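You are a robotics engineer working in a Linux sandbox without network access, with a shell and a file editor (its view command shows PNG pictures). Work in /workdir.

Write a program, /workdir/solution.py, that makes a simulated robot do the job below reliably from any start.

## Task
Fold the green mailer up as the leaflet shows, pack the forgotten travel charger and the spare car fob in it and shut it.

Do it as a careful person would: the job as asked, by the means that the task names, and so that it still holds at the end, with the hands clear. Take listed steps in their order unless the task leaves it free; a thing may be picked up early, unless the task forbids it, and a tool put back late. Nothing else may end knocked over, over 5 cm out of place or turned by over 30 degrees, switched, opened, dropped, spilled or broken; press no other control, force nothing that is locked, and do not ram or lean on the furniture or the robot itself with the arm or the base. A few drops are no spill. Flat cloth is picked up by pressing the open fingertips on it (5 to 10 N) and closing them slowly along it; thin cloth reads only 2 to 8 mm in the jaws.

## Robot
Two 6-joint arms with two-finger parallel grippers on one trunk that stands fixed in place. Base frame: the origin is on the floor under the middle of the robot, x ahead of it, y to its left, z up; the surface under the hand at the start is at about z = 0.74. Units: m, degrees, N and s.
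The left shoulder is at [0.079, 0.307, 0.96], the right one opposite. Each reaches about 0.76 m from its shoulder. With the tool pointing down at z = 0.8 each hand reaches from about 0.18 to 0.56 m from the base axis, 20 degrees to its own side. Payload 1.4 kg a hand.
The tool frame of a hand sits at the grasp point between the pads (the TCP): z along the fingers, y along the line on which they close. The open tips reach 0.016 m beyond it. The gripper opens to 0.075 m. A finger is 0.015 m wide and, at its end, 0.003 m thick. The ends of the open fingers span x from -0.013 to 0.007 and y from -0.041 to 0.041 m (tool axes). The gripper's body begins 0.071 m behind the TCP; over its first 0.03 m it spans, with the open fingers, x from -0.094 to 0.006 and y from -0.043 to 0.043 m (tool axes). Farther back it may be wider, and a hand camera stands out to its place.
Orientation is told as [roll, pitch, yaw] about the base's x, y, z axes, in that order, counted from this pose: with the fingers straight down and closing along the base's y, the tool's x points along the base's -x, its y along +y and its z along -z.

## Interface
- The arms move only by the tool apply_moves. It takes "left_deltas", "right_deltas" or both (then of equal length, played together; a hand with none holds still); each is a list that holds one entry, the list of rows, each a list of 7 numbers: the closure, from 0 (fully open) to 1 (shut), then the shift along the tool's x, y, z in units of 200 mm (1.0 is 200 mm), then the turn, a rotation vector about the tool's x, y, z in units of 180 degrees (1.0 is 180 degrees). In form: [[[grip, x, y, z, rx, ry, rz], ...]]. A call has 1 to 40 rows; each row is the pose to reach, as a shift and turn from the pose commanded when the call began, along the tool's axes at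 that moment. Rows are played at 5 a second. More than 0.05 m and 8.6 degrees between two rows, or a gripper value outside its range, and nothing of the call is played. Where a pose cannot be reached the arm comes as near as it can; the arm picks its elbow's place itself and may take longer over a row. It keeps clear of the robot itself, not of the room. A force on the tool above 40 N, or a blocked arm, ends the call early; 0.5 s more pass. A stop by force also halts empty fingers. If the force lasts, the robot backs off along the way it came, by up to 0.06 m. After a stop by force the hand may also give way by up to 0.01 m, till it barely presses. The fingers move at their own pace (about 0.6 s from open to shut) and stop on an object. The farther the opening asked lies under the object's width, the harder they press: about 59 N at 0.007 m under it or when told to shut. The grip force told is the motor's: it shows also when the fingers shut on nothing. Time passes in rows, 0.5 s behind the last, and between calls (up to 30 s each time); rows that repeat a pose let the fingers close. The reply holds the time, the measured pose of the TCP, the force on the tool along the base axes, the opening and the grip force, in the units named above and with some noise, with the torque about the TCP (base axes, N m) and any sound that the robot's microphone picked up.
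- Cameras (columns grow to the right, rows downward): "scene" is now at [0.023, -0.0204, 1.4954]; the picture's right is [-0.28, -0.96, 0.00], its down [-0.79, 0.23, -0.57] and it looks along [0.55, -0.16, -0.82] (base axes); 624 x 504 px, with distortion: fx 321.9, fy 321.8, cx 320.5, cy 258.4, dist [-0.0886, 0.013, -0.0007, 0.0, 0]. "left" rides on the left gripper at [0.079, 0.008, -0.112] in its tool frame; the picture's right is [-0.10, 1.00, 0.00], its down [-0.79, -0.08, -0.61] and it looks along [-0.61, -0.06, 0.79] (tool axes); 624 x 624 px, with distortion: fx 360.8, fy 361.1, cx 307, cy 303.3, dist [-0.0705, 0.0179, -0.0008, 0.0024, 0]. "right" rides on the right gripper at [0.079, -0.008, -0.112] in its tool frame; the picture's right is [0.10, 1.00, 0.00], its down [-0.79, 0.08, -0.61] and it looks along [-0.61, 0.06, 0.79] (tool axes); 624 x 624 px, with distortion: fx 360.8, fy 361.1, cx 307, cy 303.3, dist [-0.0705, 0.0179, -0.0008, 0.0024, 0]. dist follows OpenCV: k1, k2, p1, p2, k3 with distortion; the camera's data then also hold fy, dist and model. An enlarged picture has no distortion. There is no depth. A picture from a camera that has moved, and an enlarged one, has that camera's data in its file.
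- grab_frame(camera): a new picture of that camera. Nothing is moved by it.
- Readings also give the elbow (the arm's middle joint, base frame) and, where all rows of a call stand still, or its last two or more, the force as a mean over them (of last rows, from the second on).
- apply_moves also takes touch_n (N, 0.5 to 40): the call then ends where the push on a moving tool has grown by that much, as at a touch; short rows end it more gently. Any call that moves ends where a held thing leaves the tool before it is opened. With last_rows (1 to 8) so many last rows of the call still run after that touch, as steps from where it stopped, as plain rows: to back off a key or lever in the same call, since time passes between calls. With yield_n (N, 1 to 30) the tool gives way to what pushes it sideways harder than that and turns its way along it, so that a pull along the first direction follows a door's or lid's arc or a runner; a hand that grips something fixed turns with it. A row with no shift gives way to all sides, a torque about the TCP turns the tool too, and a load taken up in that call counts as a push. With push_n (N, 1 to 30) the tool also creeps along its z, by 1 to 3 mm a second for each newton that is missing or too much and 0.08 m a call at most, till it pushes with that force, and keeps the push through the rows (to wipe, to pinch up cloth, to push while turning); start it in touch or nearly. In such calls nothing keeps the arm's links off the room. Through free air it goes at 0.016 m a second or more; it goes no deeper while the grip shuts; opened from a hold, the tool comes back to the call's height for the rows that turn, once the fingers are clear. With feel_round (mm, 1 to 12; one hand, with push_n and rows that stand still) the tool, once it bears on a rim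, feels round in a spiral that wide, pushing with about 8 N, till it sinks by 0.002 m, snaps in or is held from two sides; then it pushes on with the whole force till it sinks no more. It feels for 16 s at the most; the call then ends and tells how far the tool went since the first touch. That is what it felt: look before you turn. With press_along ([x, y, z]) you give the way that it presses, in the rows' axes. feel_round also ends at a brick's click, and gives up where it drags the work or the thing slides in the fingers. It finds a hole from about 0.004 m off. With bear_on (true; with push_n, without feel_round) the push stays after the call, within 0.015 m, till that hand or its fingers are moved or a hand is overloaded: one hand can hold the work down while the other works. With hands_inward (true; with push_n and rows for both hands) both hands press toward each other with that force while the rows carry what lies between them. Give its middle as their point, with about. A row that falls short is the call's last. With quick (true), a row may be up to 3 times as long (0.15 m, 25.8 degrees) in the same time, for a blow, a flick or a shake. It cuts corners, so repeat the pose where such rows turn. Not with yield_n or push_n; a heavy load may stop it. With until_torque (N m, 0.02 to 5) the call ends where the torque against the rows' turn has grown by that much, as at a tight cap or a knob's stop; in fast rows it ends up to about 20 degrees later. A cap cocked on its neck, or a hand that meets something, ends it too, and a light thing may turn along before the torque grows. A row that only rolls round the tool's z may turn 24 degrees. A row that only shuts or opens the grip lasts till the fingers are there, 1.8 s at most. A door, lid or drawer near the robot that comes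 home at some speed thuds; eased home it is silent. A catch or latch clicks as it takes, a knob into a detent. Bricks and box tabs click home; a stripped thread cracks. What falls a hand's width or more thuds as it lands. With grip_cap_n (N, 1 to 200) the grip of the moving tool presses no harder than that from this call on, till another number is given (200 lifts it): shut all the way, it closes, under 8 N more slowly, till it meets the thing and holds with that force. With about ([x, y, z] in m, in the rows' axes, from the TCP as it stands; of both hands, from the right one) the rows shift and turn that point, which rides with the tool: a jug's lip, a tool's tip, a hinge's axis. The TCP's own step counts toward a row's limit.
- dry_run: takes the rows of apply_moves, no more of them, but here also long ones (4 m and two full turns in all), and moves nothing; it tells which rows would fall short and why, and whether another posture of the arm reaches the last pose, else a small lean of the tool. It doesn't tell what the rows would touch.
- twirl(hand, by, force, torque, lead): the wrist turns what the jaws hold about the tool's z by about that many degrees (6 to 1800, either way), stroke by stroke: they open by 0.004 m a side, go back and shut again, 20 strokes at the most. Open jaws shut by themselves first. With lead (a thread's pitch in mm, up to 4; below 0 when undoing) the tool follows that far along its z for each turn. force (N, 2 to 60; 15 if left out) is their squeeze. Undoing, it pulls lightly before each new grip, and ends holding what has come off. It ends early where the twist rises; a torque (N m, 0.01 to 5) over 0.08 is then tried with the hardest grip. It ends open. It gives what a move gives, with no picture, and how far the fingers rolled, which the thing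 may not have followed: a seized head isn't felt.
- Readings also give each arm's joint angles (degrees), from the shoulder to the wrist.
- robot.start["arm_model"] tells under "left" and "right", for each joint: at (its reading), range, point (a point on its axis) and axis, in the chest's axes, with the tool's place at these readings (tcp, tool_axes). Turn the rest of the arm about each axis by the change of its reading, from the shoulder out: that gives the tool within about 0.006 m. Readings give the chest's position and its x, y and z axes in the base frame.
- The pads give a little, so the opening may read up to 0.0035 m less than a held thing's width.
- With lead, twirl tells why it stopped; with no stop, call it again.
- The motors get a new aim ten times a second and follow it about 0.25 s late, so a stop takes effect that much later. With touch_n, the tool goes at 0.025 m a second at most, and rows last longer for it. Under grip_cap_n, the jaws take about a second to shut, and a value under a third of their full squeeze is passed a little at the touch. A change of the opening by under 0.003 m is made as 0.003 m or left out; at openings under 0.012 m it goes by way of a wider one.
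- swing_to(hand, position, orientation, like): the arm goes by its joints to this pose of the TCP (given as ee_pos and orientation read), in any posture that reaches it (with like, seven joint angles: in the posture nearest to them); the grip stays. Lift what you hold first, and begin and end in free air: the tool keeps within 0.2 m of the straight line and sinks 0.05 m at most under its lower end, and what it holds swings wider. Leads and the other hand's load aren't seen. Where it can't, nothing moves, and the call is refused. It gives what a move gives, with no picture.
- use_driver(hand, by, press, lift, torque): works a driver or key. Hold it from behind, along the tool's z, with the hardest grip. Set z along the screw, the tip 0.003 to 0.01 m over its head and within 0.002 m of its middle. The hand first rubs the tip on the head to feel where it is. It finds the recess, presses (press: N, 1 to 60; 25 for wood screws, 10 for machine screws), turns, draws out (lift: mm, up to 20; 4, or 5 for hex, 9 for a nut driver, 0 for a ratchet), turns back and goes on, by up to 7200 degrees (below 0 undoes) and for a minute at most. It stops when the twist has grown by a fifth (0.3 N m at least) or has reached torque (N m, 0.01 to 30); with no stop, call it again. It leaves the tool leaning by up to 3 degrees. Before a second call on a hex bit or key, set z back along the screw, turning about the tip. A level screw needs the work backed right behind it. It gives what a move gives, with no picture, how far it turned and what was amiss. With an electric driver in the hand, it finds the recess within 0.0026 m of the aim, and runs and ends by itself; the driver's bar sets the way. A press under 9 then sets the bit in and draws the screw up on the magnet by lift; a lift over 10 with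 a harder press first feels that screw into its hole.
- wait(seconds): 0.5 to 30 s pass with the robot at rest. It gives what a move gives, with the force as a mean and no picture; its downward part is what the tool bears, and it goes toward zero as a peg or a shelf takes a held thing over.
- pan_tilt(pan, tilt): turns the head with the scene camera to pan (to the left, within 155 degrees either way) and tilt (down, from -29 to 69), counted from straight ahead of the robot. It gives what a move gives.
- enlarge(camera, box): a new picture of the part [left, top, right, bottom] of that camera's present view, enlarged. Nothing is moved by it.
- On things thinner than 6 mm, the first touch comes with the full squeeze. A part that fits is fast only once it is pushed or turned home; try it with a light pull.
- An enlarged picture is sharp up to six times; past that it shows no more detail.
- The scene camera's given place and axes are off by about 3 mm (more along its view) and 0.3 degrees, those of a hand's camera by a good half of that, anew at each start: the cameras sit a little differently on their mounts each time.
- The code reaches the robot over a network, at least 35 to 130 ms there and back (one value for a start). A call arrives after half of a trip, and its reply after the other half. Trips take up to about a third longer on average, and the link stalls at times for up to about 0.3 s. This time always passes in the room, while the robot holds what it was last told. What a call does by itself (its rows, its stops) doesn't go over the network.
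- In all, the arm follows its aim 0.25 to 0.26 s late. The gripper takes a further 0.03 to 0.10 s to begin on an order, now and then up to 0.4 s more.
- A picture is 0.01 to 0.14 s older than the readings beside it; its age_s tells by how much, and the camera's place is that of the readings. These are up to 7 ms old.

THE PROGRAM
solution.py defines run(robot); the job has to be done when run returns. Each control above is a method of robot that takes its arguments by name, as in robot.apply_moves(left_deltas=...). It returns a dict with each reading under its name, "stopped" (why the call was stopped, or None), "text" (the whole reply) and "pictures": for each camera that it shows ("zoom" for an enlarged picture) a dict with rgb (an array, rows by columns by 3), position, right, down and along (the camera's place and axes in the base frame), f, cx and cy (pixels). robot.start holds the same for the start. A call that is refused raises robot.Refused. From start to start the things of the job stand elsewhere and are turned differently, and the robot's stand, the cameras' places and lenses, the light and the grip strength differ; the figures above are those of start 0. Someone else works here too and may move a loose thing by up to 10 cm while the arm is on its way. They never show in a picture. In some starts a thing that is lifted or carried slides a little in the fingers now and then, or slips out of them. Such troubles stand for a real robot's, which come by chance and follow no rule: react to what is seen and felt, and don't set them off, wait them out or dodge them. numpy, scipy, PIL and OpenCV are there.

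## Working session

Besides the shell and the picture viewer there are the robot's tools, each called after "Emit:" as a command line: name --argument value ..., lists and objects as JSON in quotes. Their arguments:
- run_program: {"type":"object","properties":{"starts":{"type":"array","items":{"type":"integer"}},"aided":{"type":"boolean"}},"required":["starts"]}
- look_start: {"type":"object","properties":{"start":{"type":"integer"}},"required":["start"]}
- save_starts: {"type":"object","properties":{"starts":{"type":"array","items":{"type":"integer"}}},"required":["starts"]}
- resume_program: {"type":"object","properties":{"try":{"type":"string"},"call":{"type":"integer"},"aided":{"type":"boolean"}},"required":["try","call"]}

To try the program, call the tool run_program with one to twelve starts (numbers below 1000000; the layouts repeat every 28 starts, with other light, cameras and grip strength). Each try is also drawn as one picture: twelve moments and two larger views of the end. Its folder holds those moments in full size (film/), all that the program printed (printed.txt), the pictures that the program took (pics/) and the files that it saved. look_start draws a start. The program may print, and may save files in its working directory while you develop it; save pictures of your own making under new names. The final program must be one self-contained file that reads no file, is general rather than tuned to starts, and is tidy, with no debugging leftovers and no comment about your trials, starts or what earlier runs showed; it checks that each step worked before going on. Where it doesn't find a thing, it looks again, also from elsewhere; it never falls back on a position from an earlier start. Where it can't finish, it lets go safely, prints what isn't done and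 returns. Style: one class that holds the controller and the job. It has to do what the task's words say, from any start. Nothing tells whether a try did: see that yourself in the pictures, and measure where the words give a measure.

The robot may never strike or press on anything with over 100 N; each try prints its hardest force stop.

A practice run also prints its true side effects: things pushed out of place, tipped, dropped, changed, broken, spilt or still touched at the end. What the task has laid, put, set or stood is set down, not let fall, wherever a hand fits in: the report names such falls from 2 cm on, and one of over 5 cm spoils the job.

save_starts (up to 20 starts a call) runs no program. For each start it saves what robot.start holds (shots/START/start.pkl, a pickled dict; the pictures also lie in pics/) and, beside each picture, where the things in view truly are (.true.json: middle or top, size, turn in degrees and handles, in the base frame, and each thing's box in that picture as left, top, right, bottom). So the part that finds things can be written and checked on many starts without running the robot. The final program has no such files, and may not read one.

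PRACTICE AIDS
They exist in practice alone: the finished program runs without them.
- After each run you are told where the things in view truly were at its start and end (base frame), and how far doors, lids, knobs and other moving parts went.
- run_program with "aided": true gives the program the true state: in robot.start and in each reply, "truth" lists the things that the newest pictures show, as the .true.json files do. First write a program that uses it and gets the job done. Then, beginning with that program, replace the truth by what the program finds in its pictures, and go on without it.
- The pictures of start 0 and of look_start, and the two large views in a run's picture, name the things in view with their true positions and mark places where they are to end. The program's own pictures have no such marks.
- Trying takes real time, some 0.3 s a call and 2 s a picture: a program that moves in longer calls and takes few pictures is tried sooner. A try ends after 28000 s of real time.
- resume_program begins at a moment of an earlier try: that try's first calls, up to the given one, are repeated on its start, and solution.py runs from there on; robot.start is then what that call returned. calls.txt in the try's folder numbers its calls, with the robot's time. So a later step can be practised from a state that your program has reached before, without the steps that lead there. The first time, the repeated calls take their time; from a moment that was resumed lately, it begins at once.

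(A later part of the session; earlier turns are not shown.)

```bash
cd /workdir; cat src/e_fold.py
```

```text
    # ------------------------------------------------------------------ the flat mailer

    def drag(self):
        """One stroke of two pressing fingertips that takes the flat mailer toward its goal."""
        mailer, turn = self.mailer, wrap(self.goal["yaw"] - self.mailer["yaw"])
        forward_reach = max(np.vstack(self.outlines(dict(mailer, x=0, yaw=yaw)))[:, 0].max()
                            for yaw in mailer["yaw"] + np.linspace(0, np.clip(turn, -45, 45), 5))
        start = vec(mailer["x"], mailer["y"], 0) + 12 * heading(mailer["yaw"] + 90)
        end = vec(min(self.goal["x"], self.back_limit - 15 - forward_reach), self.goal["y"], 0)
        shift = end + 12 * heading(self.goal["yaw"] + 90) - start
        slack = 25 / max(np.linalg.norm(shift) + 1.8 * abs(turn), 10)  # the fingers travel a little in vain
        stroke_turn, stroke_shift = (1.45 + slack) * turn, (1.05 + slack) * shift
        gain = min(1, 62 / (abs(stroke_turn) + 1e-6), 120 / (np.linalg.norm(stroke_shift) + 1e-6))
        frames = [dict(zip("xy", start + share * gain * stroke_shift), yaw=(share - 0.5) * gain * stroke_turn - 90)
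                  for share in np.linspace(0, 1, 5)]
        strokes = {}
        for hand in HANDS:
            points = [self.placed(hand, Way(vec(104, 0, CARD), np.eye(3)), frame).at for frame in frames]
            for tilt, toward in ((20, 0), *((tilt, bearing(SHOULDER - points[2])) for tilt in (20, 33, 46))):
                strokes[hand] = [Way(point, tool(-90, 0, tilt, toward), force=3.5 * unit(point - last) - 7 * UP)
                                 for point, last in zip(points, points[:1] + points)]
                if min(self.plan(hand, way)[1] for way in strokes[hand] + [shifted(strokes[hand][0], 0, 0, 50)]) > 6:
                    break
        self.move({hand: [shifted(stroke[0], 0, 0, 50)] for hand, stroke in strokes.items()}, 230, AHEAD)
        self.move({hand: [shifted(stroke[0], 0, 0, 9), *stroke, stroke[-1]._replace(force=-3.5 * UP),
                          shifted(stroke[-1], 0, 0, 20)] for hand, stroke in strokes.items()}, 65, AHEAD)
        self.move({hand: [shifted(stroke[-1], 80, 0, 80)] for hand, stroke in strokes.items()}, 230, AHEAD)
        self.mailer = dict(mailer, x=mailer["x"] + gain * shift[0], y=mailer["y"] + gain * shift[1],
                           yaw=mailer["yaw"] + 0.8 * gain * turn)
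        self.relocate()

    def pry(self, hand, edge, roll):
        """Kinks up a flat flap that ends at u = edge: one finger pins the card behind the crease, the
        other grips the edge, and the hand rolls."""
        def edge_finger(u, z, force=(0, 0, 0), tilt=10):
            return Way(vec(u, 0, z), tool(-90, 0, tilt), OPEN, (0, -OPEN / 2, TIP), force)

        def pinning_finger(tilt, gap, width, force):
            return Way(vec(edge - 76.5, 0, CARD), tool(-90, 0, tilt), gap, (0, width / 2 + 1.5, TIP), force)

        landing = edge_finger(edge + 8, 0, -2 * UP)
        self.move({hand: [edge_finger(edge + 8, 30)]}, 230)
        self.move({hand: [edge_finger(edge + 8, 6), landing]}, 60)
        self.feel_table(hand, landing)
        self.move({hand: [edge_finger(edge + 8, 0, -0.8 * UP), edge_finger(edge - 1, 0, -0.8 * UP - U)]}, 50)
        edge = self.where(hand, landing.point).at[0]
        press = -27 * UP - 1.2 * U
        self.move({hand: [edge_finger(edge, 0, -1.5 * UP - 1.2 * U, 4.2), pinning_finger(4.2, OPEN, OPEN, press)]}, 80)
        self.move({hand: [pinning_finger(4.2, 0, OPEN, press)]}, squeeze=LIGHT_GRIP)
        gripped = width = self.width(hand)
        if gripped > 55:
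            edge += 74 - gripped
            self.move({hand: [pinning_finger(-roll * 74 / gripped, 0, gripped - 2, -27 * UP)]}, 60, squeeze=LIGHT_GRIP)
            width = self.width(hand)
        tilt = -13 if gripped > 55 else 4
        self.move({hand: [pinning_finger(tilt - 1, 0, width, -27 * UP), pinning_finger(tilt, OPEN, width, -13 * UP),
                          shifted(pinning_finger(tilt, OPEN, OPEN, 0), 4, 0, 20)]}, 60, squeeze=LIGHT_GRIP)
        self.stand_by(hand, camera=-90)

    def wedge(self, hand, flap, edge, v=0):
        """Slides the shut fingers under a kinked-up flap that ends at u = edge."""
        rise = np.clip(self.mailer[flap] / 2 - 2, 2, 4.5)
        landing = Way(vec(edge + 14, v, 2.5), tool(-90, 0, 55), force=-1.5 * UP)
        self.move({hand: [shifted(landing, 0, 0, 45)]}, 230)
        self.move({hand: [shifted(landing, 0, 0, 7.5), landing]}, 60)
        self.feel_table(hand, landing)
        self.move({hand: [shifted(landing, 0, 0, rise), shifted(landing, -29, 0, rise)]}, 45)

    def pin_base(self, hand, way, force):
        self.move({hand: [shifted(way, 0, 0, 40)]}, 200)
        self.move({hand: [shifted(way, 0, 0, 9), way, way._replace(force=-force * UP)]}, 80)

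    @staticmethod
    def behind_wall(angles, distance, tilt, force=0.0, v=0):
        """Shut fingers that push on a wall of the mailer that lies sideways, or on the lid beyond it."""
        at, inward = along_chain(U, HALF_DEPTH, (WALL, LID), angles, distance)
        return Way(at + v * V, tool(-90, 0, tilt), force=force * inward)

    def overbend_wall(self, hand, tilts, distance, v=0):
        """Pushes a wall far past upright and keeps it there, so that it springs back to about upright."""
        def pushes(angles, effort):
            return [self.behind_wall([angle], distance, np.interp(angle, list(tilts), list(tilts.values())),
                                     effort * np.interp(angle, (15, 50, 70, 147), (0.3, 1.5, 2.5, 5.7)), v)
                    for angle in angles]

        self.move({hand: pushes(tilts, 1)}, 80)
        self.wait(9)
        self.move({hand: pushes((125, 100, 75, 55), 0)}, 100)

    def raise_back_wall(self):
        """Lifts the lid till the fingers fit behind the back wall, and folds that."""
        hand, holder = self.lid_hand, OTHER[self.lid_hand]
        pin = Way(vec(30, 0, CARD), tool(-90, 0, 53))

        def free(u, z, tilt, lean=0):
            return Way(vec(u, 0, z), tool(-90, lean, tilt))

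        self.pin_base(holder, pin, 15)
        if self.mailer["back"] < 28:
            self.wedge(hand, "tuck", HALF_DEPTH + WALL + LID + TUCK)
            self.move({hand: [self.behind_wall((3, 3, 14), 222, 62, 0.3), self.behind_wall((10, 9, 15), 212, 72, 0.4),
                              free(222, 74, 80, 8), free(190, 78, 80, 4)]}, 100)
            self.move({hand: [self.behind_wall((40, 20), 156, 78, 0.6), self.behind_wall((60, 25), 162, 74, 0.8),
                              self.behind_wall((80, 30), 168, 70, 1)]}, 120)
            approach = [self.behind_wall((55, 20), 160, 72), self.behind_wall((32, 6), 150, 78)]
        else:
            approach = [free(310, 60, 70)]
        self.move({hand: approach + [free(150, 50, 77), free(108, 19, 71)]}, 120)
        self.overbend_wall(hand, {35: 72, 50: 74, 70: 70, 90: 60, 110: 54, 125: 49, 147: 45}, 52)
        self.move({hand: [free(170, 60, 65), free(240, 90, 55)],
                   holder: [shifted(pin, 0, 0, 27), shifted(pin, 30, 0, 60)]}, 200)
        self.stand_by(camera=-90)

    @staticmethod
    def over_lid():
        """The way by which the hand on the lid's side gets over the standing lid to the base."""
        return [Way(vec(200, -20, 210), tool(-90, 20, 25)), Way(vec(170, -30, 268), tool(-90, 35, 10)),
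                Way(vec(10, -30, 268), tool(-90, 35)), Way(vec(10, -20, 150), tool(-90, 40))]

    def raise_front_wall(self):
        hand, holder = OTHER[self.lid_hand], self.lid_hand
        pin = Way(vec(15, -20, 7), tool(-90, 40))
        self.move({holder: self.over_lid()}, 230)
        self.pin_base(holder, pin, 13)
        self.wedge(hand, "front", HALF_DEPTH + WALL, -25)
        self.overbend_wall(hand, {15: 58, 30: 62, 50: 62, 70: 60, 90: 56, 110: 54, 125: 52, 147: 50}, 54, -25)
        self.move({hand: [Way(vec(160, -20, 80), tool(-90, 0, 45))], holder: [shifted(pin, -5, 0, 35)]}, 150)
        self.move({holder: self.over_lid()[::-1]}, 230)
        self.stand_by(camera=-90)

    def turn_round(self):
        """Takes the mailer by its front wall and turns it to face the robot."""
        self.release()
        if abs(wrap(self.mailer["yaw"] + 90)) > 45:
            self.move({self.lid_hand: self.over_lid()[:3]}, 230)
        self.hold(self.lid_hand, "front wall")

    # ------------------------------------------------------------------ holding the mailer

    def pinch(self, hand, way, frame=None):
        self.move({hand: [way._replace(gap=0)] * 4}, frame=frame)
        if not 0.8 < self.width(hand) < 14:
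            raise RuntimeError(f"the {hand} hand missed its hold on the mailer")
        return way._replace(gap=0)

    def pinch_front_wall(self, hand):
        """Pinches the front wall, leaning out a little so that its ears swing clear of the side walls."""
        def at(slope):
            return turned(FRONT_WALL, spin(U, 90 - slope), (0, -HALF_DEPTH, CARD / 2))._replace(gap=52)

        found = at(self.mailer["front"])._replace(axes=FRONT_WALL.axes)
        self.move({hand: [shifted(found, 0, 0, 110), found]}, 150, self.mailer)
        return self.pinch(hand, at(88 if self.rolled else 86), self.mailer)

    def pinch_lid(self, hand):
        """Pinches the lid's top corner and stands the back wall up by it."""
        found = on_lid(LID_CORNER, self.mailer["back"], self.mailer["lid"])._replace(axes=LID_CORNER.axes, gap=66)
        upright = on_lid(LID_CORNER, 89 if self.rolled else 86, 1)._replace(gap=66)
        self.move({hand: [shifted(backed(upright, 85), 50, -20, 0), backed(found, 80), found, upright]})
        return self.pinch(hand, upright)

    def pinch_double_wall(self, hand):
        wall = DOUBLE_WALL._replace(gap=34)
        self.move({hand: [shifted(wall, 60, -20, 110), shifted(wall, 0, 0, 75), wall]})
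        return self.pinch(hand, wall)

    def draw_to_goal(self, hand, way):
        """Slides the mailer to its goal by a part that the hand pinches."""
        frames = [self.toward_goal(share) for share in np.linspace(0, 1, 7)]
        self.move({hand: [self.placed(hand, shifted(way, 0, 0, 1), frame) for frame in frames]}, 75, AHEAD)
        self.mailer = frames[-1]

    def hold(self, hand, part):
        """Has a hand pinch a part of the mailer and press it onto the table, at its goal if it has strayed."""
        if self.held and self.held[:2] == (hand, part):
            return
        self.release()
        if part == "lid" and not self.near_goal(25, 8):
            self.hold("left" if self.mailer["y"] > 0 else "right", "front wall")
            self.release()
        way = {"lid": self.pinch_lid, "front wall": self.pinch_front_wall,
               "double wall": self.pinch_double_wall}[part](hand)
        if part != "lid" and not self.near_goal(8, 3):
            self.draw_to_goal(hand, way)
        self.move({hand: [way._replace(force=-6 * UP)] * 2}, 70)
        self.held = Hold(hand, part, self.where(hand)._replace(force=-6 * UP), self.site())
        self.look()

    def let_go(self, hand, part, squeeze=FULL_GRIP):
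        """Takes the load off a hand that pinches the mailer, opens it and draws it back."""
        here = self.where(hand)._replace(gap=0)
        opened = here._replace(gap=50 if part == "lid" else 34)
        clear = backed(opened, 90) if part == "lid" else shifted(opened, 0, 0, 75)
        self.move({hand: [here, here, opened, opened, opened, clear]}, squeeze=squeeze)
        self.stand_by(hand)

    def release(self):
        if self.held:
            held, self.held = self.held, None
            self.let_go(held.hand, held.part)
            self.look()

    # ------------------------------------------------------------------ ears and side walls

    def overbend_flap(self, hand, hinge, facing, reach, top, effort):
        """Pushes an upright flap round its crease to the angle `top` and keeps it there. `facing` is 1
        for a flap at the back and -1 for one at the front."""
        def push(angle, force=0.0, distance=0.0):
            outward = heading(facing * (90 - angle))
            at = hinge + (reach + angle / 14) * heading(-facing * angle) + (5.5 + distance) * outward
            axes = tool(-90, 0.4 * max(angle - 70, 0), 60) if facing > 0 else tool(0, 47)
            return Way(at, axes, force=-force * outward)

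        ready = push(0, distance=14)
        approach = ((75, 0, 35), (30, 0, 8)) if facing > 0 else ((60, 0, 75), (10, 0, 60))
        path = [Way(vec(270, -15, 175), tool(-90, 10))] * (facing > 0)
        self.move({hand: path + [shifted(ready, *offset) for offset in approach] + [ready]}, 210)
        self.move({hand: [push(angle, effort + angle / 70) for angle in (0, 30, 60, 90, 115, top)]}, 90)
        self.wait(5)
        self.move({hand: [push(115), push(90), push(65), shifted(push(65), 70, 0, 35)]}, 160)
        self.stand_by(hand, camera=-90 if facing > 0 else 0)

    def fold_ear(self, hand, wall, extra):
        self.hold(OTHER[hand], "lid" if wall == "back" else "front wall")
        facing = 1 if wall == "back" else -1
        hinge = vec(93, facing * (HALF_DEPTH + 22 / np.tan(np.radians(self.mailer[wall]))), 22)
        self.overbend_flap(hand, hinge, facing, 30, 146 + 4 * facing + extra, 0)

    @staticmethod
    def behind_side(angles, tilt, lean, gap, force, clear=0.0):
        """The inner finger pushing near the end of the side's inner wall, the other one outside."""
        at, inward = along_chain(U, HALF_WIDTH, (WALL, RIM), angles, WALL + RIM + 51)
        axes = tool(-90, lean, tilt)
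        thickness = 3 if inward @ axes[:, 1] > 0 else 0
        return Way(at + 0.55 * lean * V - clear * inward, axes, gap, (5 if lean else 0, gap / 2 + thickness, TIP),
                   force * inward)

    def get_under_side(self, hand):
        """Has the holding hand tip the box a little, so that the fingers can slide under a flat side."""
        holder, _, held, frame = self.held
        under = Way(vec(218, 0, 6), tool(-90, 0, 55))
        self.move({holder: [turned(shifted(held, 0, 0, 0), spin(V, 4), HALF_WIDTH * U)]}, 80, frame)
        self.move({hand: [shifted(under, 37, 0, 34)]}, 200)
        self.move({hand: [shifted(under, 34, 0, 1), under]}, 80)
        self.move({holder: [held]}, 80, frame)

    def roll_side(self, hand):
        """Stands a side up, rolls its inner wall over the ears and presses it home."""
        holder = OTHER[hand]
        self.hold(holder, "double wall" if holder in self.rolled else "lid")
        names = [f"{hand} {part}" for part in SIDE_PARTS]
        found = vec(*map(self.mailer.get, names)) if self.mailer[names[0]] < 80 else vec(90, 80, 95)
        stages = [stage for stage in ROLL if sum(stage[-1][0]) > found.sum() + 10] or ROLL[-1:]
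        if found[0] < 14:
            self.get_under_side(hand)
        else:
            ready = self.behind_side(found, *stages[0][0][1:-1], 0, 10)
            self.move({hand: [shifted(backed(ready, 70), 15, 0, 25), backed(ready, 70), ready]})
        for stage in stages:
            path = [self.behind_side(np.maximum(angles, found), *manner) for angles, *manner in stage]
            self.mailer.update(zip(names, np.maximum(found, sprung_back(stage[-1][0]))))
            self.move({hand: path}, np.interp(sum(stage[0][0]), (30, 180), (100, 60)), glide=True)
            if np.linalg.norm(self.where(hand, path[-1].point).at - path[-1].at) > 18:
                raise RuntimeError("the side wall jams")
        if self.held.part == "lid":
            stand_up = spin(U, 89.5 - self.mailer["back"])
            self.move({holder: [turned(self.held.way, stand_up, (0, HALF_DEPTH, 0))]}, 60, self.held.frame)
        self.mailer.update(zip(names, sprung_back((90, 80, 112))))
        self.press_rim(hand)
        self.rolled.add(hand)
        self.fixed.update(f"{hand} {part}" for part in DOUBLED)
        self.mailer.update({f"{hand} {part}": angle for part, angle in DOUBLED.items()}, front=88, back=88)
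        self.let_go(hand, "double wall", LIGHT_GRIP)

    def press_rim(self, hand):
        """Squeezes the double wall shut, and leans on its rim with the palm till both tabs have clicked home."""
        squeezing = self.behind_side((90, 90, 90), 0, 47, 9, 0)._replace(gap=0)
        for force in (19, 22, 25, 25):
            self.move({hand: [squeezing] * 2})
            if self.width(hand) > 14:
                raise RuntimeError("the side wall does not close")
            palm = Way(self.where(hand, PALM).at * (1, 1, 0) + 70 * UP, tool(-90, 48), 0, PALM)
            self.move({hand: [palm._replace(force=-share * force * UP) for share in (0, 0, 0.4, 1, 1, 1)]}, 60,
                      squeeze=5, partly=True)
            if self.clicks >= 2:
                return
            self.move({hand: [palm, shifted(palm, 0, 0, 10)._replace(gap=20)]}, 80, squeeze=5)
        raise RuntimeError("the tabs do not click home")

    # ------------------------------------------------------------------ the lid

    def bend_wing(self, hand, extra):
        self.hold(OTHER[hand], "lid")
        self.overbend_flap(hand, vec(84.8, HALF_DEPTH, 134), 1, 35, 153 + extra, 1.3)

    def kink_tuck(self, hand):
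        """Pinches the tuck flap and rolls it forward, as far as the wings allow."""
        flap = Way(vec(55, HALF_DEPTH, 202), tool(0, 65))

        def at(angle, gap=0, force=(0, 0, 0)):
            return on_lid(flap, 90, -angle / 30, angle)._replace(gap=gap, force=force)

        self.release()
        start = on_lid(flap, self.mailer["back"], self.mailer["lid"], self.mailer["tuck"])._replace(gap=50)
        self.move({hand: [backed(start, 100), start]}, 180)
        self.pinch(hand, start)
        self.move({hand: [at(angle, 0, V - 6 * UP) for angle in (15, 40, 60, 84)]}, 100)
        self.wait(5)
        self.move({hand: [at(62), at(45), at(45, 30), at(45, 30), backed(at(45, 30), 70)]}, 120)
        self.stand_by(hand)

    @staticmethod
    def on_tuck(lid, tuck, distance, force=0.0, clear=0.0):
        """A fingertip that pushes on the tuck flap's face at a distance from its crease."""
        at, inward = along_chain(V, HALF_DEPTH, (WALL, LID), (90, lid, tuck), WALL + LID + distance)
        axes = tool(0, 40, np.interp(lid + tuck, (70, 160), (0, 30)), -90)
        return Way(at - (4.5 + clear) * inward, axes, force=force * inward)

    @staticmethod
    def on_tuck_edge(lid, tuck, force=0.0, clear=0.0):
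        """The fingers' slanted ridge that pushes the tuck flap's free edge toward the lid's hinge."""
        at = along_chain(V, HALF_DEPTH, (WALL, LID), (90, lid, tuck), WALL + LID + TUCK)[0]
        axes = tool(-90, np.interp(tuck, (47, 65, 90, 120), (14, 16, 23, 32)))
        radius = at - (0, HALF_DEPTH, WALL + CARD / 2)
        push = 100 * np.cross(U, radius) / (radius @ radius) - force * unit(radius)
        return Way(at - clear * axes @ unit(vec(-1, 0, 1)), axes, 0, (-16.3, 0, TIP - 11.3), push * (force > 0))

    @staticmethod
    def backstop(force=0.0, clear=0.0, height=0.0):
        """A fingertip behind the back wall that keeps the box from sliding."""
        return Way(vec(0, 63.5 + clear, 48 + height), tool(0, 45, 12, 90), force=-force * V)

    def set_backstop(self, hand):
        self.move({hand: [BEHIND_BOX, self.backstop(0, 31, 20), self.backstop(0, 11), self.backstop()]}, 200)

    def clear_backstop(self, hand):
        self.move({hand: [self.backstop(0, 20), self.backstop(0, 31, 40), BEHIND_BOX]}, 200)
        self.stand_by()

    def train_lid(self, hand):
        """Swings the lid down once, so that it stays half shut with the wings inside."""
        start, tuck = self.mailer["lid"], self.mailer["tuck"]
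        ready = self.on_tuck(start, tuck, 24, clear=15)
        self.move({hand: [shifted(ready, 110, 0, 40), shifted(ready, 0, 0, 25), ready]}, 200)
        self.move({hand: [self.on_tuck(lid, tuck + lid / 14, 24, lid / 40) for lid in np.linspace(start, 83, 7)]}, 80)
        self.wait(4)
        clear = self.on_tuck(44, tuck, 24, clear=35)
        self.move({hand: [self.on_tuck(62, tuck + 2, 24), self.on_tuck(44, tuck, 24), clear,
                          shifted(clear, 140, 0, 10)]}, 150)
        self.stand_by(hand)

    def curl_tuck(self, hand):
        """Bends the tuck flap further by its edge, so that a push on its face no longer slips."""
        stop, lid, tuck = OTHER[hand], self.mailer["lid"], self.mailer["tuck"]
        ready = self.on_tuck_edge(lid, tuck, clear=14)
        self.move({hand: [shifted(ready, 150, 0, 40), shifted(ready, 0, 0, 30), ready]}, 200)
        self.set_backstop(stop)
        self.move({hand: [self.on_tuck_edge(lid, tuck + 2, 0.5), self.on_tuck_edge(46, max(tuck + 5, 65), 1.8),
                          self.on_tuck_edge(44, 90, 2.5), self.on_tuck_edge(42, 122, 3.2)],
                   stop: [self.backstop(force) for force in (0, 0.5, 1, 1.8)]}, 60)
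        self.wait(5)
        clear = self.on_tuck_edge(46, 66, clear=20)
        self.move({hand: [self.on_tuck_edge(44, 90, 1), self.on_tuck_edge(46, 66), clear, shifted(clear, 0, 0, 25),
                          shifted(clear, 150, 0, 40)], stop: [self.backstop()]}, 100)
        self.clear_backstop(stop)

    def tuck_in(self, hand):
        """Pushes the tuck flap in over the front wall, and the lid down till the flap stays inside. Both arms
        give way, so after each stage the fingertip's place is set right against that of the backstop."""
        stop, lid, tuck = OTHER[hand], self.mailer["lid"], self.mailer["tuck"]
        ready = self.on_tuck(lid, tuck, 40, clear=35)
        self.move({hand: [shifted(ready, 150, 0, 20), ready, self.on_tuck(lid, tuck, 40, clear=8)]}, 200)
        self.set_backstop(stop)
        high, lag = np.clip(lid + 5, 50, 54), np.zeros(3)
        for pushes in ([(lid, tuck, 0), (high - 2, 80, 1.4), (high - 1, 92, 2.4), (high, 108, 3.2)],
                       [(high, 114, 3.5)], [(55, 114, 3.5)], [(61, 114, 3.5), (68, 112, 3.4)]):
            path = [self.on_tuck(lid, tuck, 40, force) for lid, tuck, force in pushes]
            self.move({hand: [way._replace(at=way.at + lag) for way in path],
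                       stop: [self.backstop(0.9 * push[2]) for push in pushes]}, 55)
            slid = (self.where(stop).at - self.backstop().at) * V
            lag = np.clip(lag + (path[-1].at + slid - self.where(hand).at) * (V + UP), -12, 12)
        eased = shifted(self.on_tuck(68, 104, 40), *slid)
        clear = shifted(eased, 0, -18, 4)
        self.move({hand: [eased._replace(force=V), clear, shifted(clear, 0, 0, 65), shifted(clear, 150, 0, 80)],
                   stop: [self.backstop(1), self.backstop(0, slid[1])]}, 100)
        self.clear_backstop(stop)

    def press_lid(self, hand):
        def on_top(lid, force=0.0, clear=0.0):
            at, inward = along_chain(V, HALF_DEPTH, (WALL,), (90, lid), WALL + 88)
            return Way(at - (3.5 + clear) * inward, tool(0, 38), force=force * inward)

        lid = self.mailer["lid"]
        self.move({hand: [shifted(on_top(lid, clear=40), 110, 0, 10), on_top(lid, clear=25)]}, 200)
        self.move({hand: [on_top(lid), on_top(max(lid, 78), 3), on_top(90, 5), on_top(91, 8)]}, 60)
        self.wait(7)
        self.move({hand: [on_top(90), on_top(90, clear=70)]}, 150)
        self.stand_by(hand)

    def work_on_lid(self, hand):
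        """Does the next thing that the lid needs on its way down."""
        if self.mailer["lid"] < 36:
            return self.train_lid(hand)
        if self.mailer["lid"] < 76:
            self.look_from_side(OTHER[hand])
        lid, tuck = self.mailer["lid"], self.mailer["tuck"]
        if lid > 73 or (lid > 57 and tuck > 96):
            return self.press_lid(hand)
        return self.curl_tuck(hand) if tuck < 59 else self.tuck_in(hand)
```

```bash
cd /workdir; cat src/b_arms.py
```

```text
class MailerJob:
    """The two-arm controller, the eyes and the steps of the job."""

    def __init__(self, robot):
        self.robot = robot
        self.reading = robot.start
        self.arms = {hand: self.arm_model(robot.start, hand) for hand in HANDS}
        self.command = {hand: (*self.read_pose(hand), OPEN) for hand in HANDS}
        self.posture = {hand: self.arms[hand]["at"] for hand in HANDS}
        self.errors = {hand: np.zeros(15) for hand in HANDS}  # joints, stand, camera shift and turn
        self.sightings = {hand: [] for hand in HANDS}
        self.held = None  # the Hold by which one hand keeps the mailer in place for the other
        self.loads = {}  # hand -> the waypoint at which it took the item that it carries
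        self.clicks = 0
        self.wood = {}
        self.marks = self.edge_marks()
        grid = np.meshgrid(np.arange(100, 900, 4.0), np.arange(-720, 720, 4.0), indexing="ij")
        self.cells = np.dstack([*grid, np.full_like(grid[0], TABLE)])
        self.overview = self.room = self.front_edge = self.back_limit = None
        self.mailer = self.goal = self.lid_hand = None
        self.rolled = set()  # the sides whose inner wall has been rolled in
        self.fixed = set()  # the creases that are out of sight and no longer move

    # ------------------------------------------------------------------ arms

    def call(self, name, **arguments):
        try:
            reply = getattr(self.robot, name)(**arguments)
        except self.robot.Refused as refusal:
            raise RuntimeError(f"{name} was refused: {refusal}") from None
        if "left_ee_pos" in reply:
            self.reading = reply
        for line in reply.get("text", "").splitlines():
            if line.startswith("heard"):
                self.clicks += line.count("click")
        return reply

    @staticmethod
    def arm_model(start, hand):
        model = start["arm_model"][hand]
        chest_axes, chest = np.array(start["chest axes"]), vec(*start["chest position"])
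        limits = np.array(model["range"], float)[JOINTS]
        limits[2, 1] -= 7  # a fully folded elbow brings the forearm onto the upper arm
        return {
            "at": np.array(model["at"])[JOINTS],
            "limits": limits,
            "points": 1000 * (np.array(model["point"])[JOINTS] @ chest_axes + chest),
            "axes": unit(np.array(model["axis"])[JOINTS] @ chest_axes),
            "tcp": 1000 * (model["tcp"] @ chest_axes + chest),
            "tool": Rotation.from_matrix((model["tool_axes"] @ chest_axes).T).as_matrix(),
        }

    def forward(self, hand, joints):
        """The TCP, the tool's axes and the Jacobian (per radian) at these joint angles."""
        arm = self.arms[hand]
        turn, shift, points, axes = np.eye(3), np.zeros(3), [], []
        for point, axis, change in zip(arm["points"], arm["axes"], joints - arm["at"]):
            points.append(turn @ point + shift)
            axes.append(turn @ axis)
            step = spin(axis, change)
            shift, turn = shift + turn @ (point - step @ point), turn @ step
        tcp = turn @ arm["tcp"] + shift
        return tcp, turn @ arm["tool"], np.hstack([np.cross(axes, tcp - np.array(points)), axes]).T

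    def inverse(self, hand, tcp, axes):
        """Joint angles for a pose, and how many degrees they keep from their limits (below 0: out of reach)."""
        weights = vec(1, 1, 1, 200, 200, 200)
        limits = self.arms[hand]["limits"]
        for joints in (self.posture[hand], vec(0, 30, 85, 40, 90, 0)):
            for _ in range(40):
                reached, reached_axes, jacobian = self.forward(hand, joints)
                miss = weights * np.r_[tcp - reached, np.radians(turn_of(axes @ reached_axes.T))]
                if np.linalg.norm(miss) < 0.02:
                    break
                jacobian = weights[:, None] * jacobian
                step = np.degrees(np.linalg.solve(jacobian.T @ jacobian + 10 * np.eye(6), jacobian.T @ miss))
                joints = joints + step * min(1, 20 / np.abs(step).max())
            margin = min((joints - limits[:, 0]).min(), (limits[:, 1] - joints).min())
            if np.linalg.norm(miss) < 1 and margin > -10:
                return joints, margin
        return joints, -99

    def read_pose(self, hand):
        axes = Rotation.from_euler("xyz", self.reading[f"{hand}_orientation"], degrees=True).as_matrix()
        return 1000 * vec(*self.reading[f"{hand}_ee_pos"]), axes * (-1, 1, -1)

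    def read_joints(self, hand):
        return self.inverse(hand, *self.read_pose(hand))[0]

    def width(self, hand):
        return 1000 * self.reading[f"{hand}_grip_width"]

    def site(self):
        """The mailer's frame, turned by quarter turns so that v points away from the robot."""
        return dict(self.mailer, yaw=(self.mailer["yaw"] + 45) % 90 - 135)

    def placed(self, hand, way, frame=None):
        """A waypoint of a frame (the site's if none is given), told in the frame AHEAD."""
        frame = frame or self.site()
        turn = spin(UP, SIDE[hand] * wrap(frame["yaw"] + 90))
        return way._replace(at=turn @ way.at + (-SIDE[hand] * frame["y"], frame["x"], 0),
                            axes=turn @ way.axes, force=turn @ way.force)

    def plan(self, hand, way):
        """The joint angles to ask for so that the soft arm truly gets to a waypoint of the frame AHEAD
        and pushes as told there, and their margin to the limits."""
        way, to_base = mirrored(way) if hand == "left" else way, spin(UP, -90)
        axes, force = to_base @ way.axes, to_base @ way.force
        lever, errors = axes @ way.point, self.errors[hand]
        joints, margin = self.inverse(hand, to_base @ way.at + TABLE * UP - lever - errors[6:9], axes)
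        torques = self.forward(hand, joints)[2].T @ np.r_[force, np.cross(lever, force)]
        joints = joints - errors[:6] + np.degrees(torques / STIFFNESS)
        limits = self.arms[hand]["limits"]
        return joints, margin if margin == -99 else min((joints - limits[:, 0]).min(),
                                                        (limits[:, 1] - joints).min())

    def joints_for(self, hand, way):
        """The joint angles for a waypoint of the frame AHEAD. At the end of its reach the hand leans a little."""
        axis = unit(np.cross(SHOULDER - way.at, way.axes[:, 2]))
        for lean in (0, 4, -4, 8, -8, 12, -12, 16):
            joints, margin = self.plan(hand, way._replace(axes=spin(axis, lean) @ way.axes))
            if margin > 1:
                return joints
        raise RuntimeError(f"the {hand} hand cannot reach a place on its path")

    def where(self, hand, point=(0, 0, TIP), frame=None):
        """The waypoint at which the hand truly is."""
        errors, to_ahead = self.errors[hand], spin(UP, 90)
        tcp, axes, _ = self.forward(hand, self.read_joints(hand) + errors[:6])
        point = vec(*point) * (1, SIDE[hand], 1)
        way = Way(to_ahead @ (tcp + errors[6:9] + axes @ point - TABLE * UP), to_ahead @ axes,
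                  self.command[hand][2], point)
        way = mirrored(way) if hand == "left" else way
        origin = self.placed(hand, Way(np.zeros(3), np.eye(3)), frame)
        return way._replace(at=(way.at - origin.at) @ origin.axes, axes=origin.axes.T @ way.axes)

    def move(self, paths, speed=180, frame=None, **manner):
        """Runs the hands' paths together, waypoint for waypoint."""
        goals = {}
        for hand, path in paths.items():
            goals[hand] = []
            for way in path + path[-1:] * (max(map(len, paths.values())) - len(path)):
                joints = self.posture[hand] = self.joints_for(hand, self.placed(hand, way, frame))
                goals[hand].append((*self.forward(hand, joints)[:2], way.gap))
        self.play(goals, speed, **manner)

    def rows_through(self, goals, speed, glide):
        """Cuts the way through commanded poses (TCP, axes, gap) into rows. The jaws go to each pose's gap
        at once, or on the way there with `glide`."""
        rows = {hand: [self.command[hand]] for hand in goals}
        for leg in zip(*goals.values()):
            starts = [rows[hand][-1] for hand in goals]
            turns = [turn_of(start[1].T @ goal[1]) for start, goal in zip(starts, leg)]
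            count = int(np.ceil(max(1, *(np.linalg.norm(turn) / min(8, speed / 10) for turn in turns),
                                    *(5 * np.linalg.norm(goal[0] - start[0]) / speed
                                      for start, goal in zip(starts, leg)))))
            for hand, start, goal, turn in zip(goals, starts, leg, turns):
                rows[hand] += [(start[0] + share * (goal[0] - start[0]), start[1] @ spin(turn, share),
                                start[2] + (share if glide else 1) * (goal[2] - start[2]))
                               for share in np.arange(1, count + 1) / count]
        return {hand: rows[hand][1:] for hand in goals}

    def deltas(self, rows, count):
        """The first rows of each hand in the form that the robot takes."""
        arguments = {}
        for hand in rows:
            origin, axes, _ = self.command[hand]
            arguments[f"{hand}_deltas"] = [[
                np.r_[np.clip(1 - gap / OPEN, 0, 1), (tcp - origin) @ axes / 200,
                      turn_of(axes.T @ turn) / 180].tolist() for tcp, turn, gap in rows[hand][:count]]]
        return arguments

    def play(self, goals, speed, squeeze=FULL_GRIP, glide=False, partly=False):
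        """Moves through commanded poses as far as they are in reach; with `partly` that is enough."""
        rows = self.rows_through(goals, speed, glide)
        while any(rows.values()):
            short = re.findall(r"fall short: rows? (\d+)", self.call("dry_run", **self.deltas(rows, 40))["text"])
            count = min(map(int, short), default=41) - 1
            if count:
                reply = self.call("apply_moves", grip_cap_n=squeeze, **self.deltas(rows, count))
                for hand in goals:
                    last = rows[hand][:count][-1]
                    self.command[hand] = (*self.read_pose(hand), last[2]) if reply["stopped"] else last
                    del rows[hand][:count]
                if reply["stopped"]:
                    raise RuntimeError(f"a move was cut short: {reply['stopped']}")
            if short:
                if partly:
                    return
                raise RuntimeError("a pose on the way is out of reach")

    def wait(self, seconds):
        self.call("wait", seconds=seconds)

    def feel_table(self, hand, way):
        """Takes the height at which a fingertip bears on the table as that waypoint's true height."""
        self.errors[hand][8] -= np.clip(self.where(hand, way.point).at[2] - way.at[2], -6, 6)

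    def stand_by(self, *hands, camera=0):
        """Brings hands that are in free air beside the mailer, out of the camera's way."""
        way = Way(vec(270, 375, 175), tool(camera, 30 + camera / 4.5))
        self.move({hand: [way] for hand in hands or HANDS}, 230, AHEAD)

    def rest(self):
        """Brings both hands from free air to the sides, so that the whole table is in view."""
        self.move(dict.fromkeys(HANDS, [REST]), 230, AHEAD)

    def settle(self, hand):
        """Swings a hand to its rest, which also makes the commanded pose known exactly."""
        joints = self.posture[hand] = self.plan(hand, REST)[0]
        tcp, axes, _ = self.forward(hand, joints)
        orientation = Rotation.from_matrix(axes * (-1, 1, -1)).as_euler("xyz", degrees=True)
        self.call("swing_to", hand=hand, position=(tcp / 1000).tolist(), orientation=orientation.tolist(),
                  like=np.insert(joints, 2, 0).tolist())
        self.command[hand] = (tcp, axes, self.command[hand][2])

    def put_back(self, hand):
        """Sets an item that is still in the hand down where it was taken."""
        source, here = self.loads[hand], self.where(hand, frame=AHEAD)
        if self.width(hand) > 25:
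            rise = 100 - here.at[2] if here.at[2] > 40 or here.at[0] < 120 else 0
            try:
                self.move({hand: [shifted(here, 0, 0, rise), shifted(source, 0, 0, 16 + rise)]}, 150, AHEAD, squeeze=ITEM_GRIP)
                self.set_down(hand, source, AHEAD)
            except RuntimeError as trouble:
                print(f"while putting an item back, {trouble}")
        self.loads.pop(hand, None)

    def retreat(self, hand):
        """Takes the load off a hand, opens it, and draws it back along its fingers, up and aside."""
        def go(*poses):
            try:
                self.play({hand: poses}, 150, squeeze=LIGHT_GRIP, partly=True)
            except RuntimeError as trouble:
                print(f"while drawing back, {trouble}")
            return self.command[hand][0]

        (tcp, axes), gap = self.read_pose(hand), self.command[hand][2]
        go((tcp, axes, gap), (tcp, axes, gap))
        if gap < self.width(hand) - 1:
            gap = min(OPEN, self.width(hand) + 25)
        go(*[(tcp, axes, gap)] * 3)
        if abs(tcp[1]) < 250 or tcp[2] < TABLE + 160:
            x, y, z = go((tcp - 70 * axes[:, 2], axes, gap))
            x, y, z = go((vec(min(x, 430), y, max(z, TABLE + (275 if abs(y) < 190 else 130))), axes, gap))
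            go((vec(max(x, 350), -SIDE[hand] * max(280, -SIDE[hand] * y), z), axes, gap))

    def withdraw(self):
        """Lets go and takes both hands, from wherever they are, back to their rest; a holding hand goes last."""
        hands = (OTHER[self.held.hand], self.held.hand) if self.held else HANDS
        self.held = None
        for hand in hands:
            if hand in self.loads:
                self.put_back(hand)
            self.retreat(hand)
            self.settle(hand)

    # ------------------------------------------------------------------ calibration

    def true_camera(self, hand, errors, joints, mount):
        """Place and axes (as rows) of a hand's camera, given its nominal mount in the tool's frame."""
        tcp, axes, _ = self.forward(hand, joints + errors[:6])
        return (tcp + errors[6:9] + axes @ (mount[0] + errors[9:12]),
                mount[1] @ (axes @ spin(errors[12:])).T)

    def hand_view(self, hand):
        """A picture of a hand's camera with the place that it truly has, as far as that is known."""
        picture = self.call("grab_frame", camera=hand)["pictures"][hand]
        tcp, axes = self.read_pose(hand)
        joints = self.read_joints(hand)
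        mount = ((1000 * vec(*picture["position"]) - tcp) @ axes,
                 np.array([picture["right"], picture["down"], picture["along"]]) @ axes)
        place, rows = self.true_camera(hand, self.errors[hand], joints, mount)
        picture = dict(picture, position=place / 1000, right=rows[0], down=rows[1], along=rows[2])
        return dict(self.take_view(hand, picture), joints=joints, mount=mount)

    def sight_blank(self, hand):
        """Works out from the flat mailer where a hand's camera is, and notes that."""
        view = self.hand_view(hand)
        state = {**self.mailer, **dict.fromkeys(CAMERA_SHIFT + CAMERA_TURN, 0.0)}
        if len(self.sightings[hand]) < 3:
            state = self.scan(view, state, {**dict.fromkeys(CAMERA_TURN, (-10, 10)),
                                            **dict.fromkeys(CAMERA_SHIFT, (-25, 25))})
        spread = {**dict.fromkeys(CAMERA_SHIFT, 20), **dict.fromkeys(CAMERA_TURN, 6)}
        for _ in range(2):
            state, covariance, support = self.refine(view, state, spread)
        if sum(support.values()) > 60:
            seen = self.adjusted(view, state)
            noise = covariance + np.diag(np.repeat([1.2, 0.3], 3) ** 2)
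            self.sightings[hand].append((view["joints"], view["mount"], seen["place"], seen["axes"],
                                         np.linalg.inv(np.linalg.cholesky(noise))))

    def fit_errors(self, hand):
        """Fits the arm's errors to all sightings. Returns each sighting's misfit in units of its noise."""
        spread = np.repeat([2.5, 3.0, 6.0, 1.5, 0.2], 3)

        def misses(scaled):
            parts = []
            for joints, mount, place, axes, weight in self.sightings[hand]:
                model_place, model_axes = self.true_camera(hand, scaled * spread, joints, mount)
                parts.append(weight @ np.r_[place - model_place, turn_of(axes.T @ model_axes)])
            return np.concatenate(parts + [scaled])

        fit = least_squares(misses, self.errors[hand] / spread, loss="soft_l1", f_scale=2)
        self.errors[hand] = fit.x * spread
        return np.sqrt(np.mean(fit.fun[:-15].reshape(-1, 6) ** 2, axis=1))

    def calibrate(self, poses):
        """Shows the flat mailer to both hand cameras from these poses and learns the arms' errors."""
        frame = dict(AHEAD, y=np.clip(self.mailer["y"], -90, 50))
        before, known = self.mailer, ({hand: self.sightings[hand][:] for hand in HANDS}, dict(self.errors))
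        for u, v, z, *attitude in poses:
            self.move(dict.fromkeys(HANDS, [Way(vec(u, v, z), tool(*attitude))] * 3), 230, frame)
            for hand in HANDS:
                self.sight_blank(hand)
                if self.sightings[hand]:
                    self.fit_errors(hand)
        self.stand_by(camera=-90)
        self.look()
        if any(np.greater(self.apart(before), (4, 1.5))):
            self.sightings, self.errors = known
            raise RuntimeError("the mailer has been moved")
        for hand in HANDS:
            if self.sightings[hand]:
                misfit = self.fit_errors(hand)
                self.sightings[hand] = [s for s, m in zip(self.sightings[hand], misfit) if m < 2.5]
            if len(self.sightings[hand]) < 4:
                raise RuntimeError(f"the {hand} hand's camera did not make out the mailer")
            self.fit_errors(hand)
```

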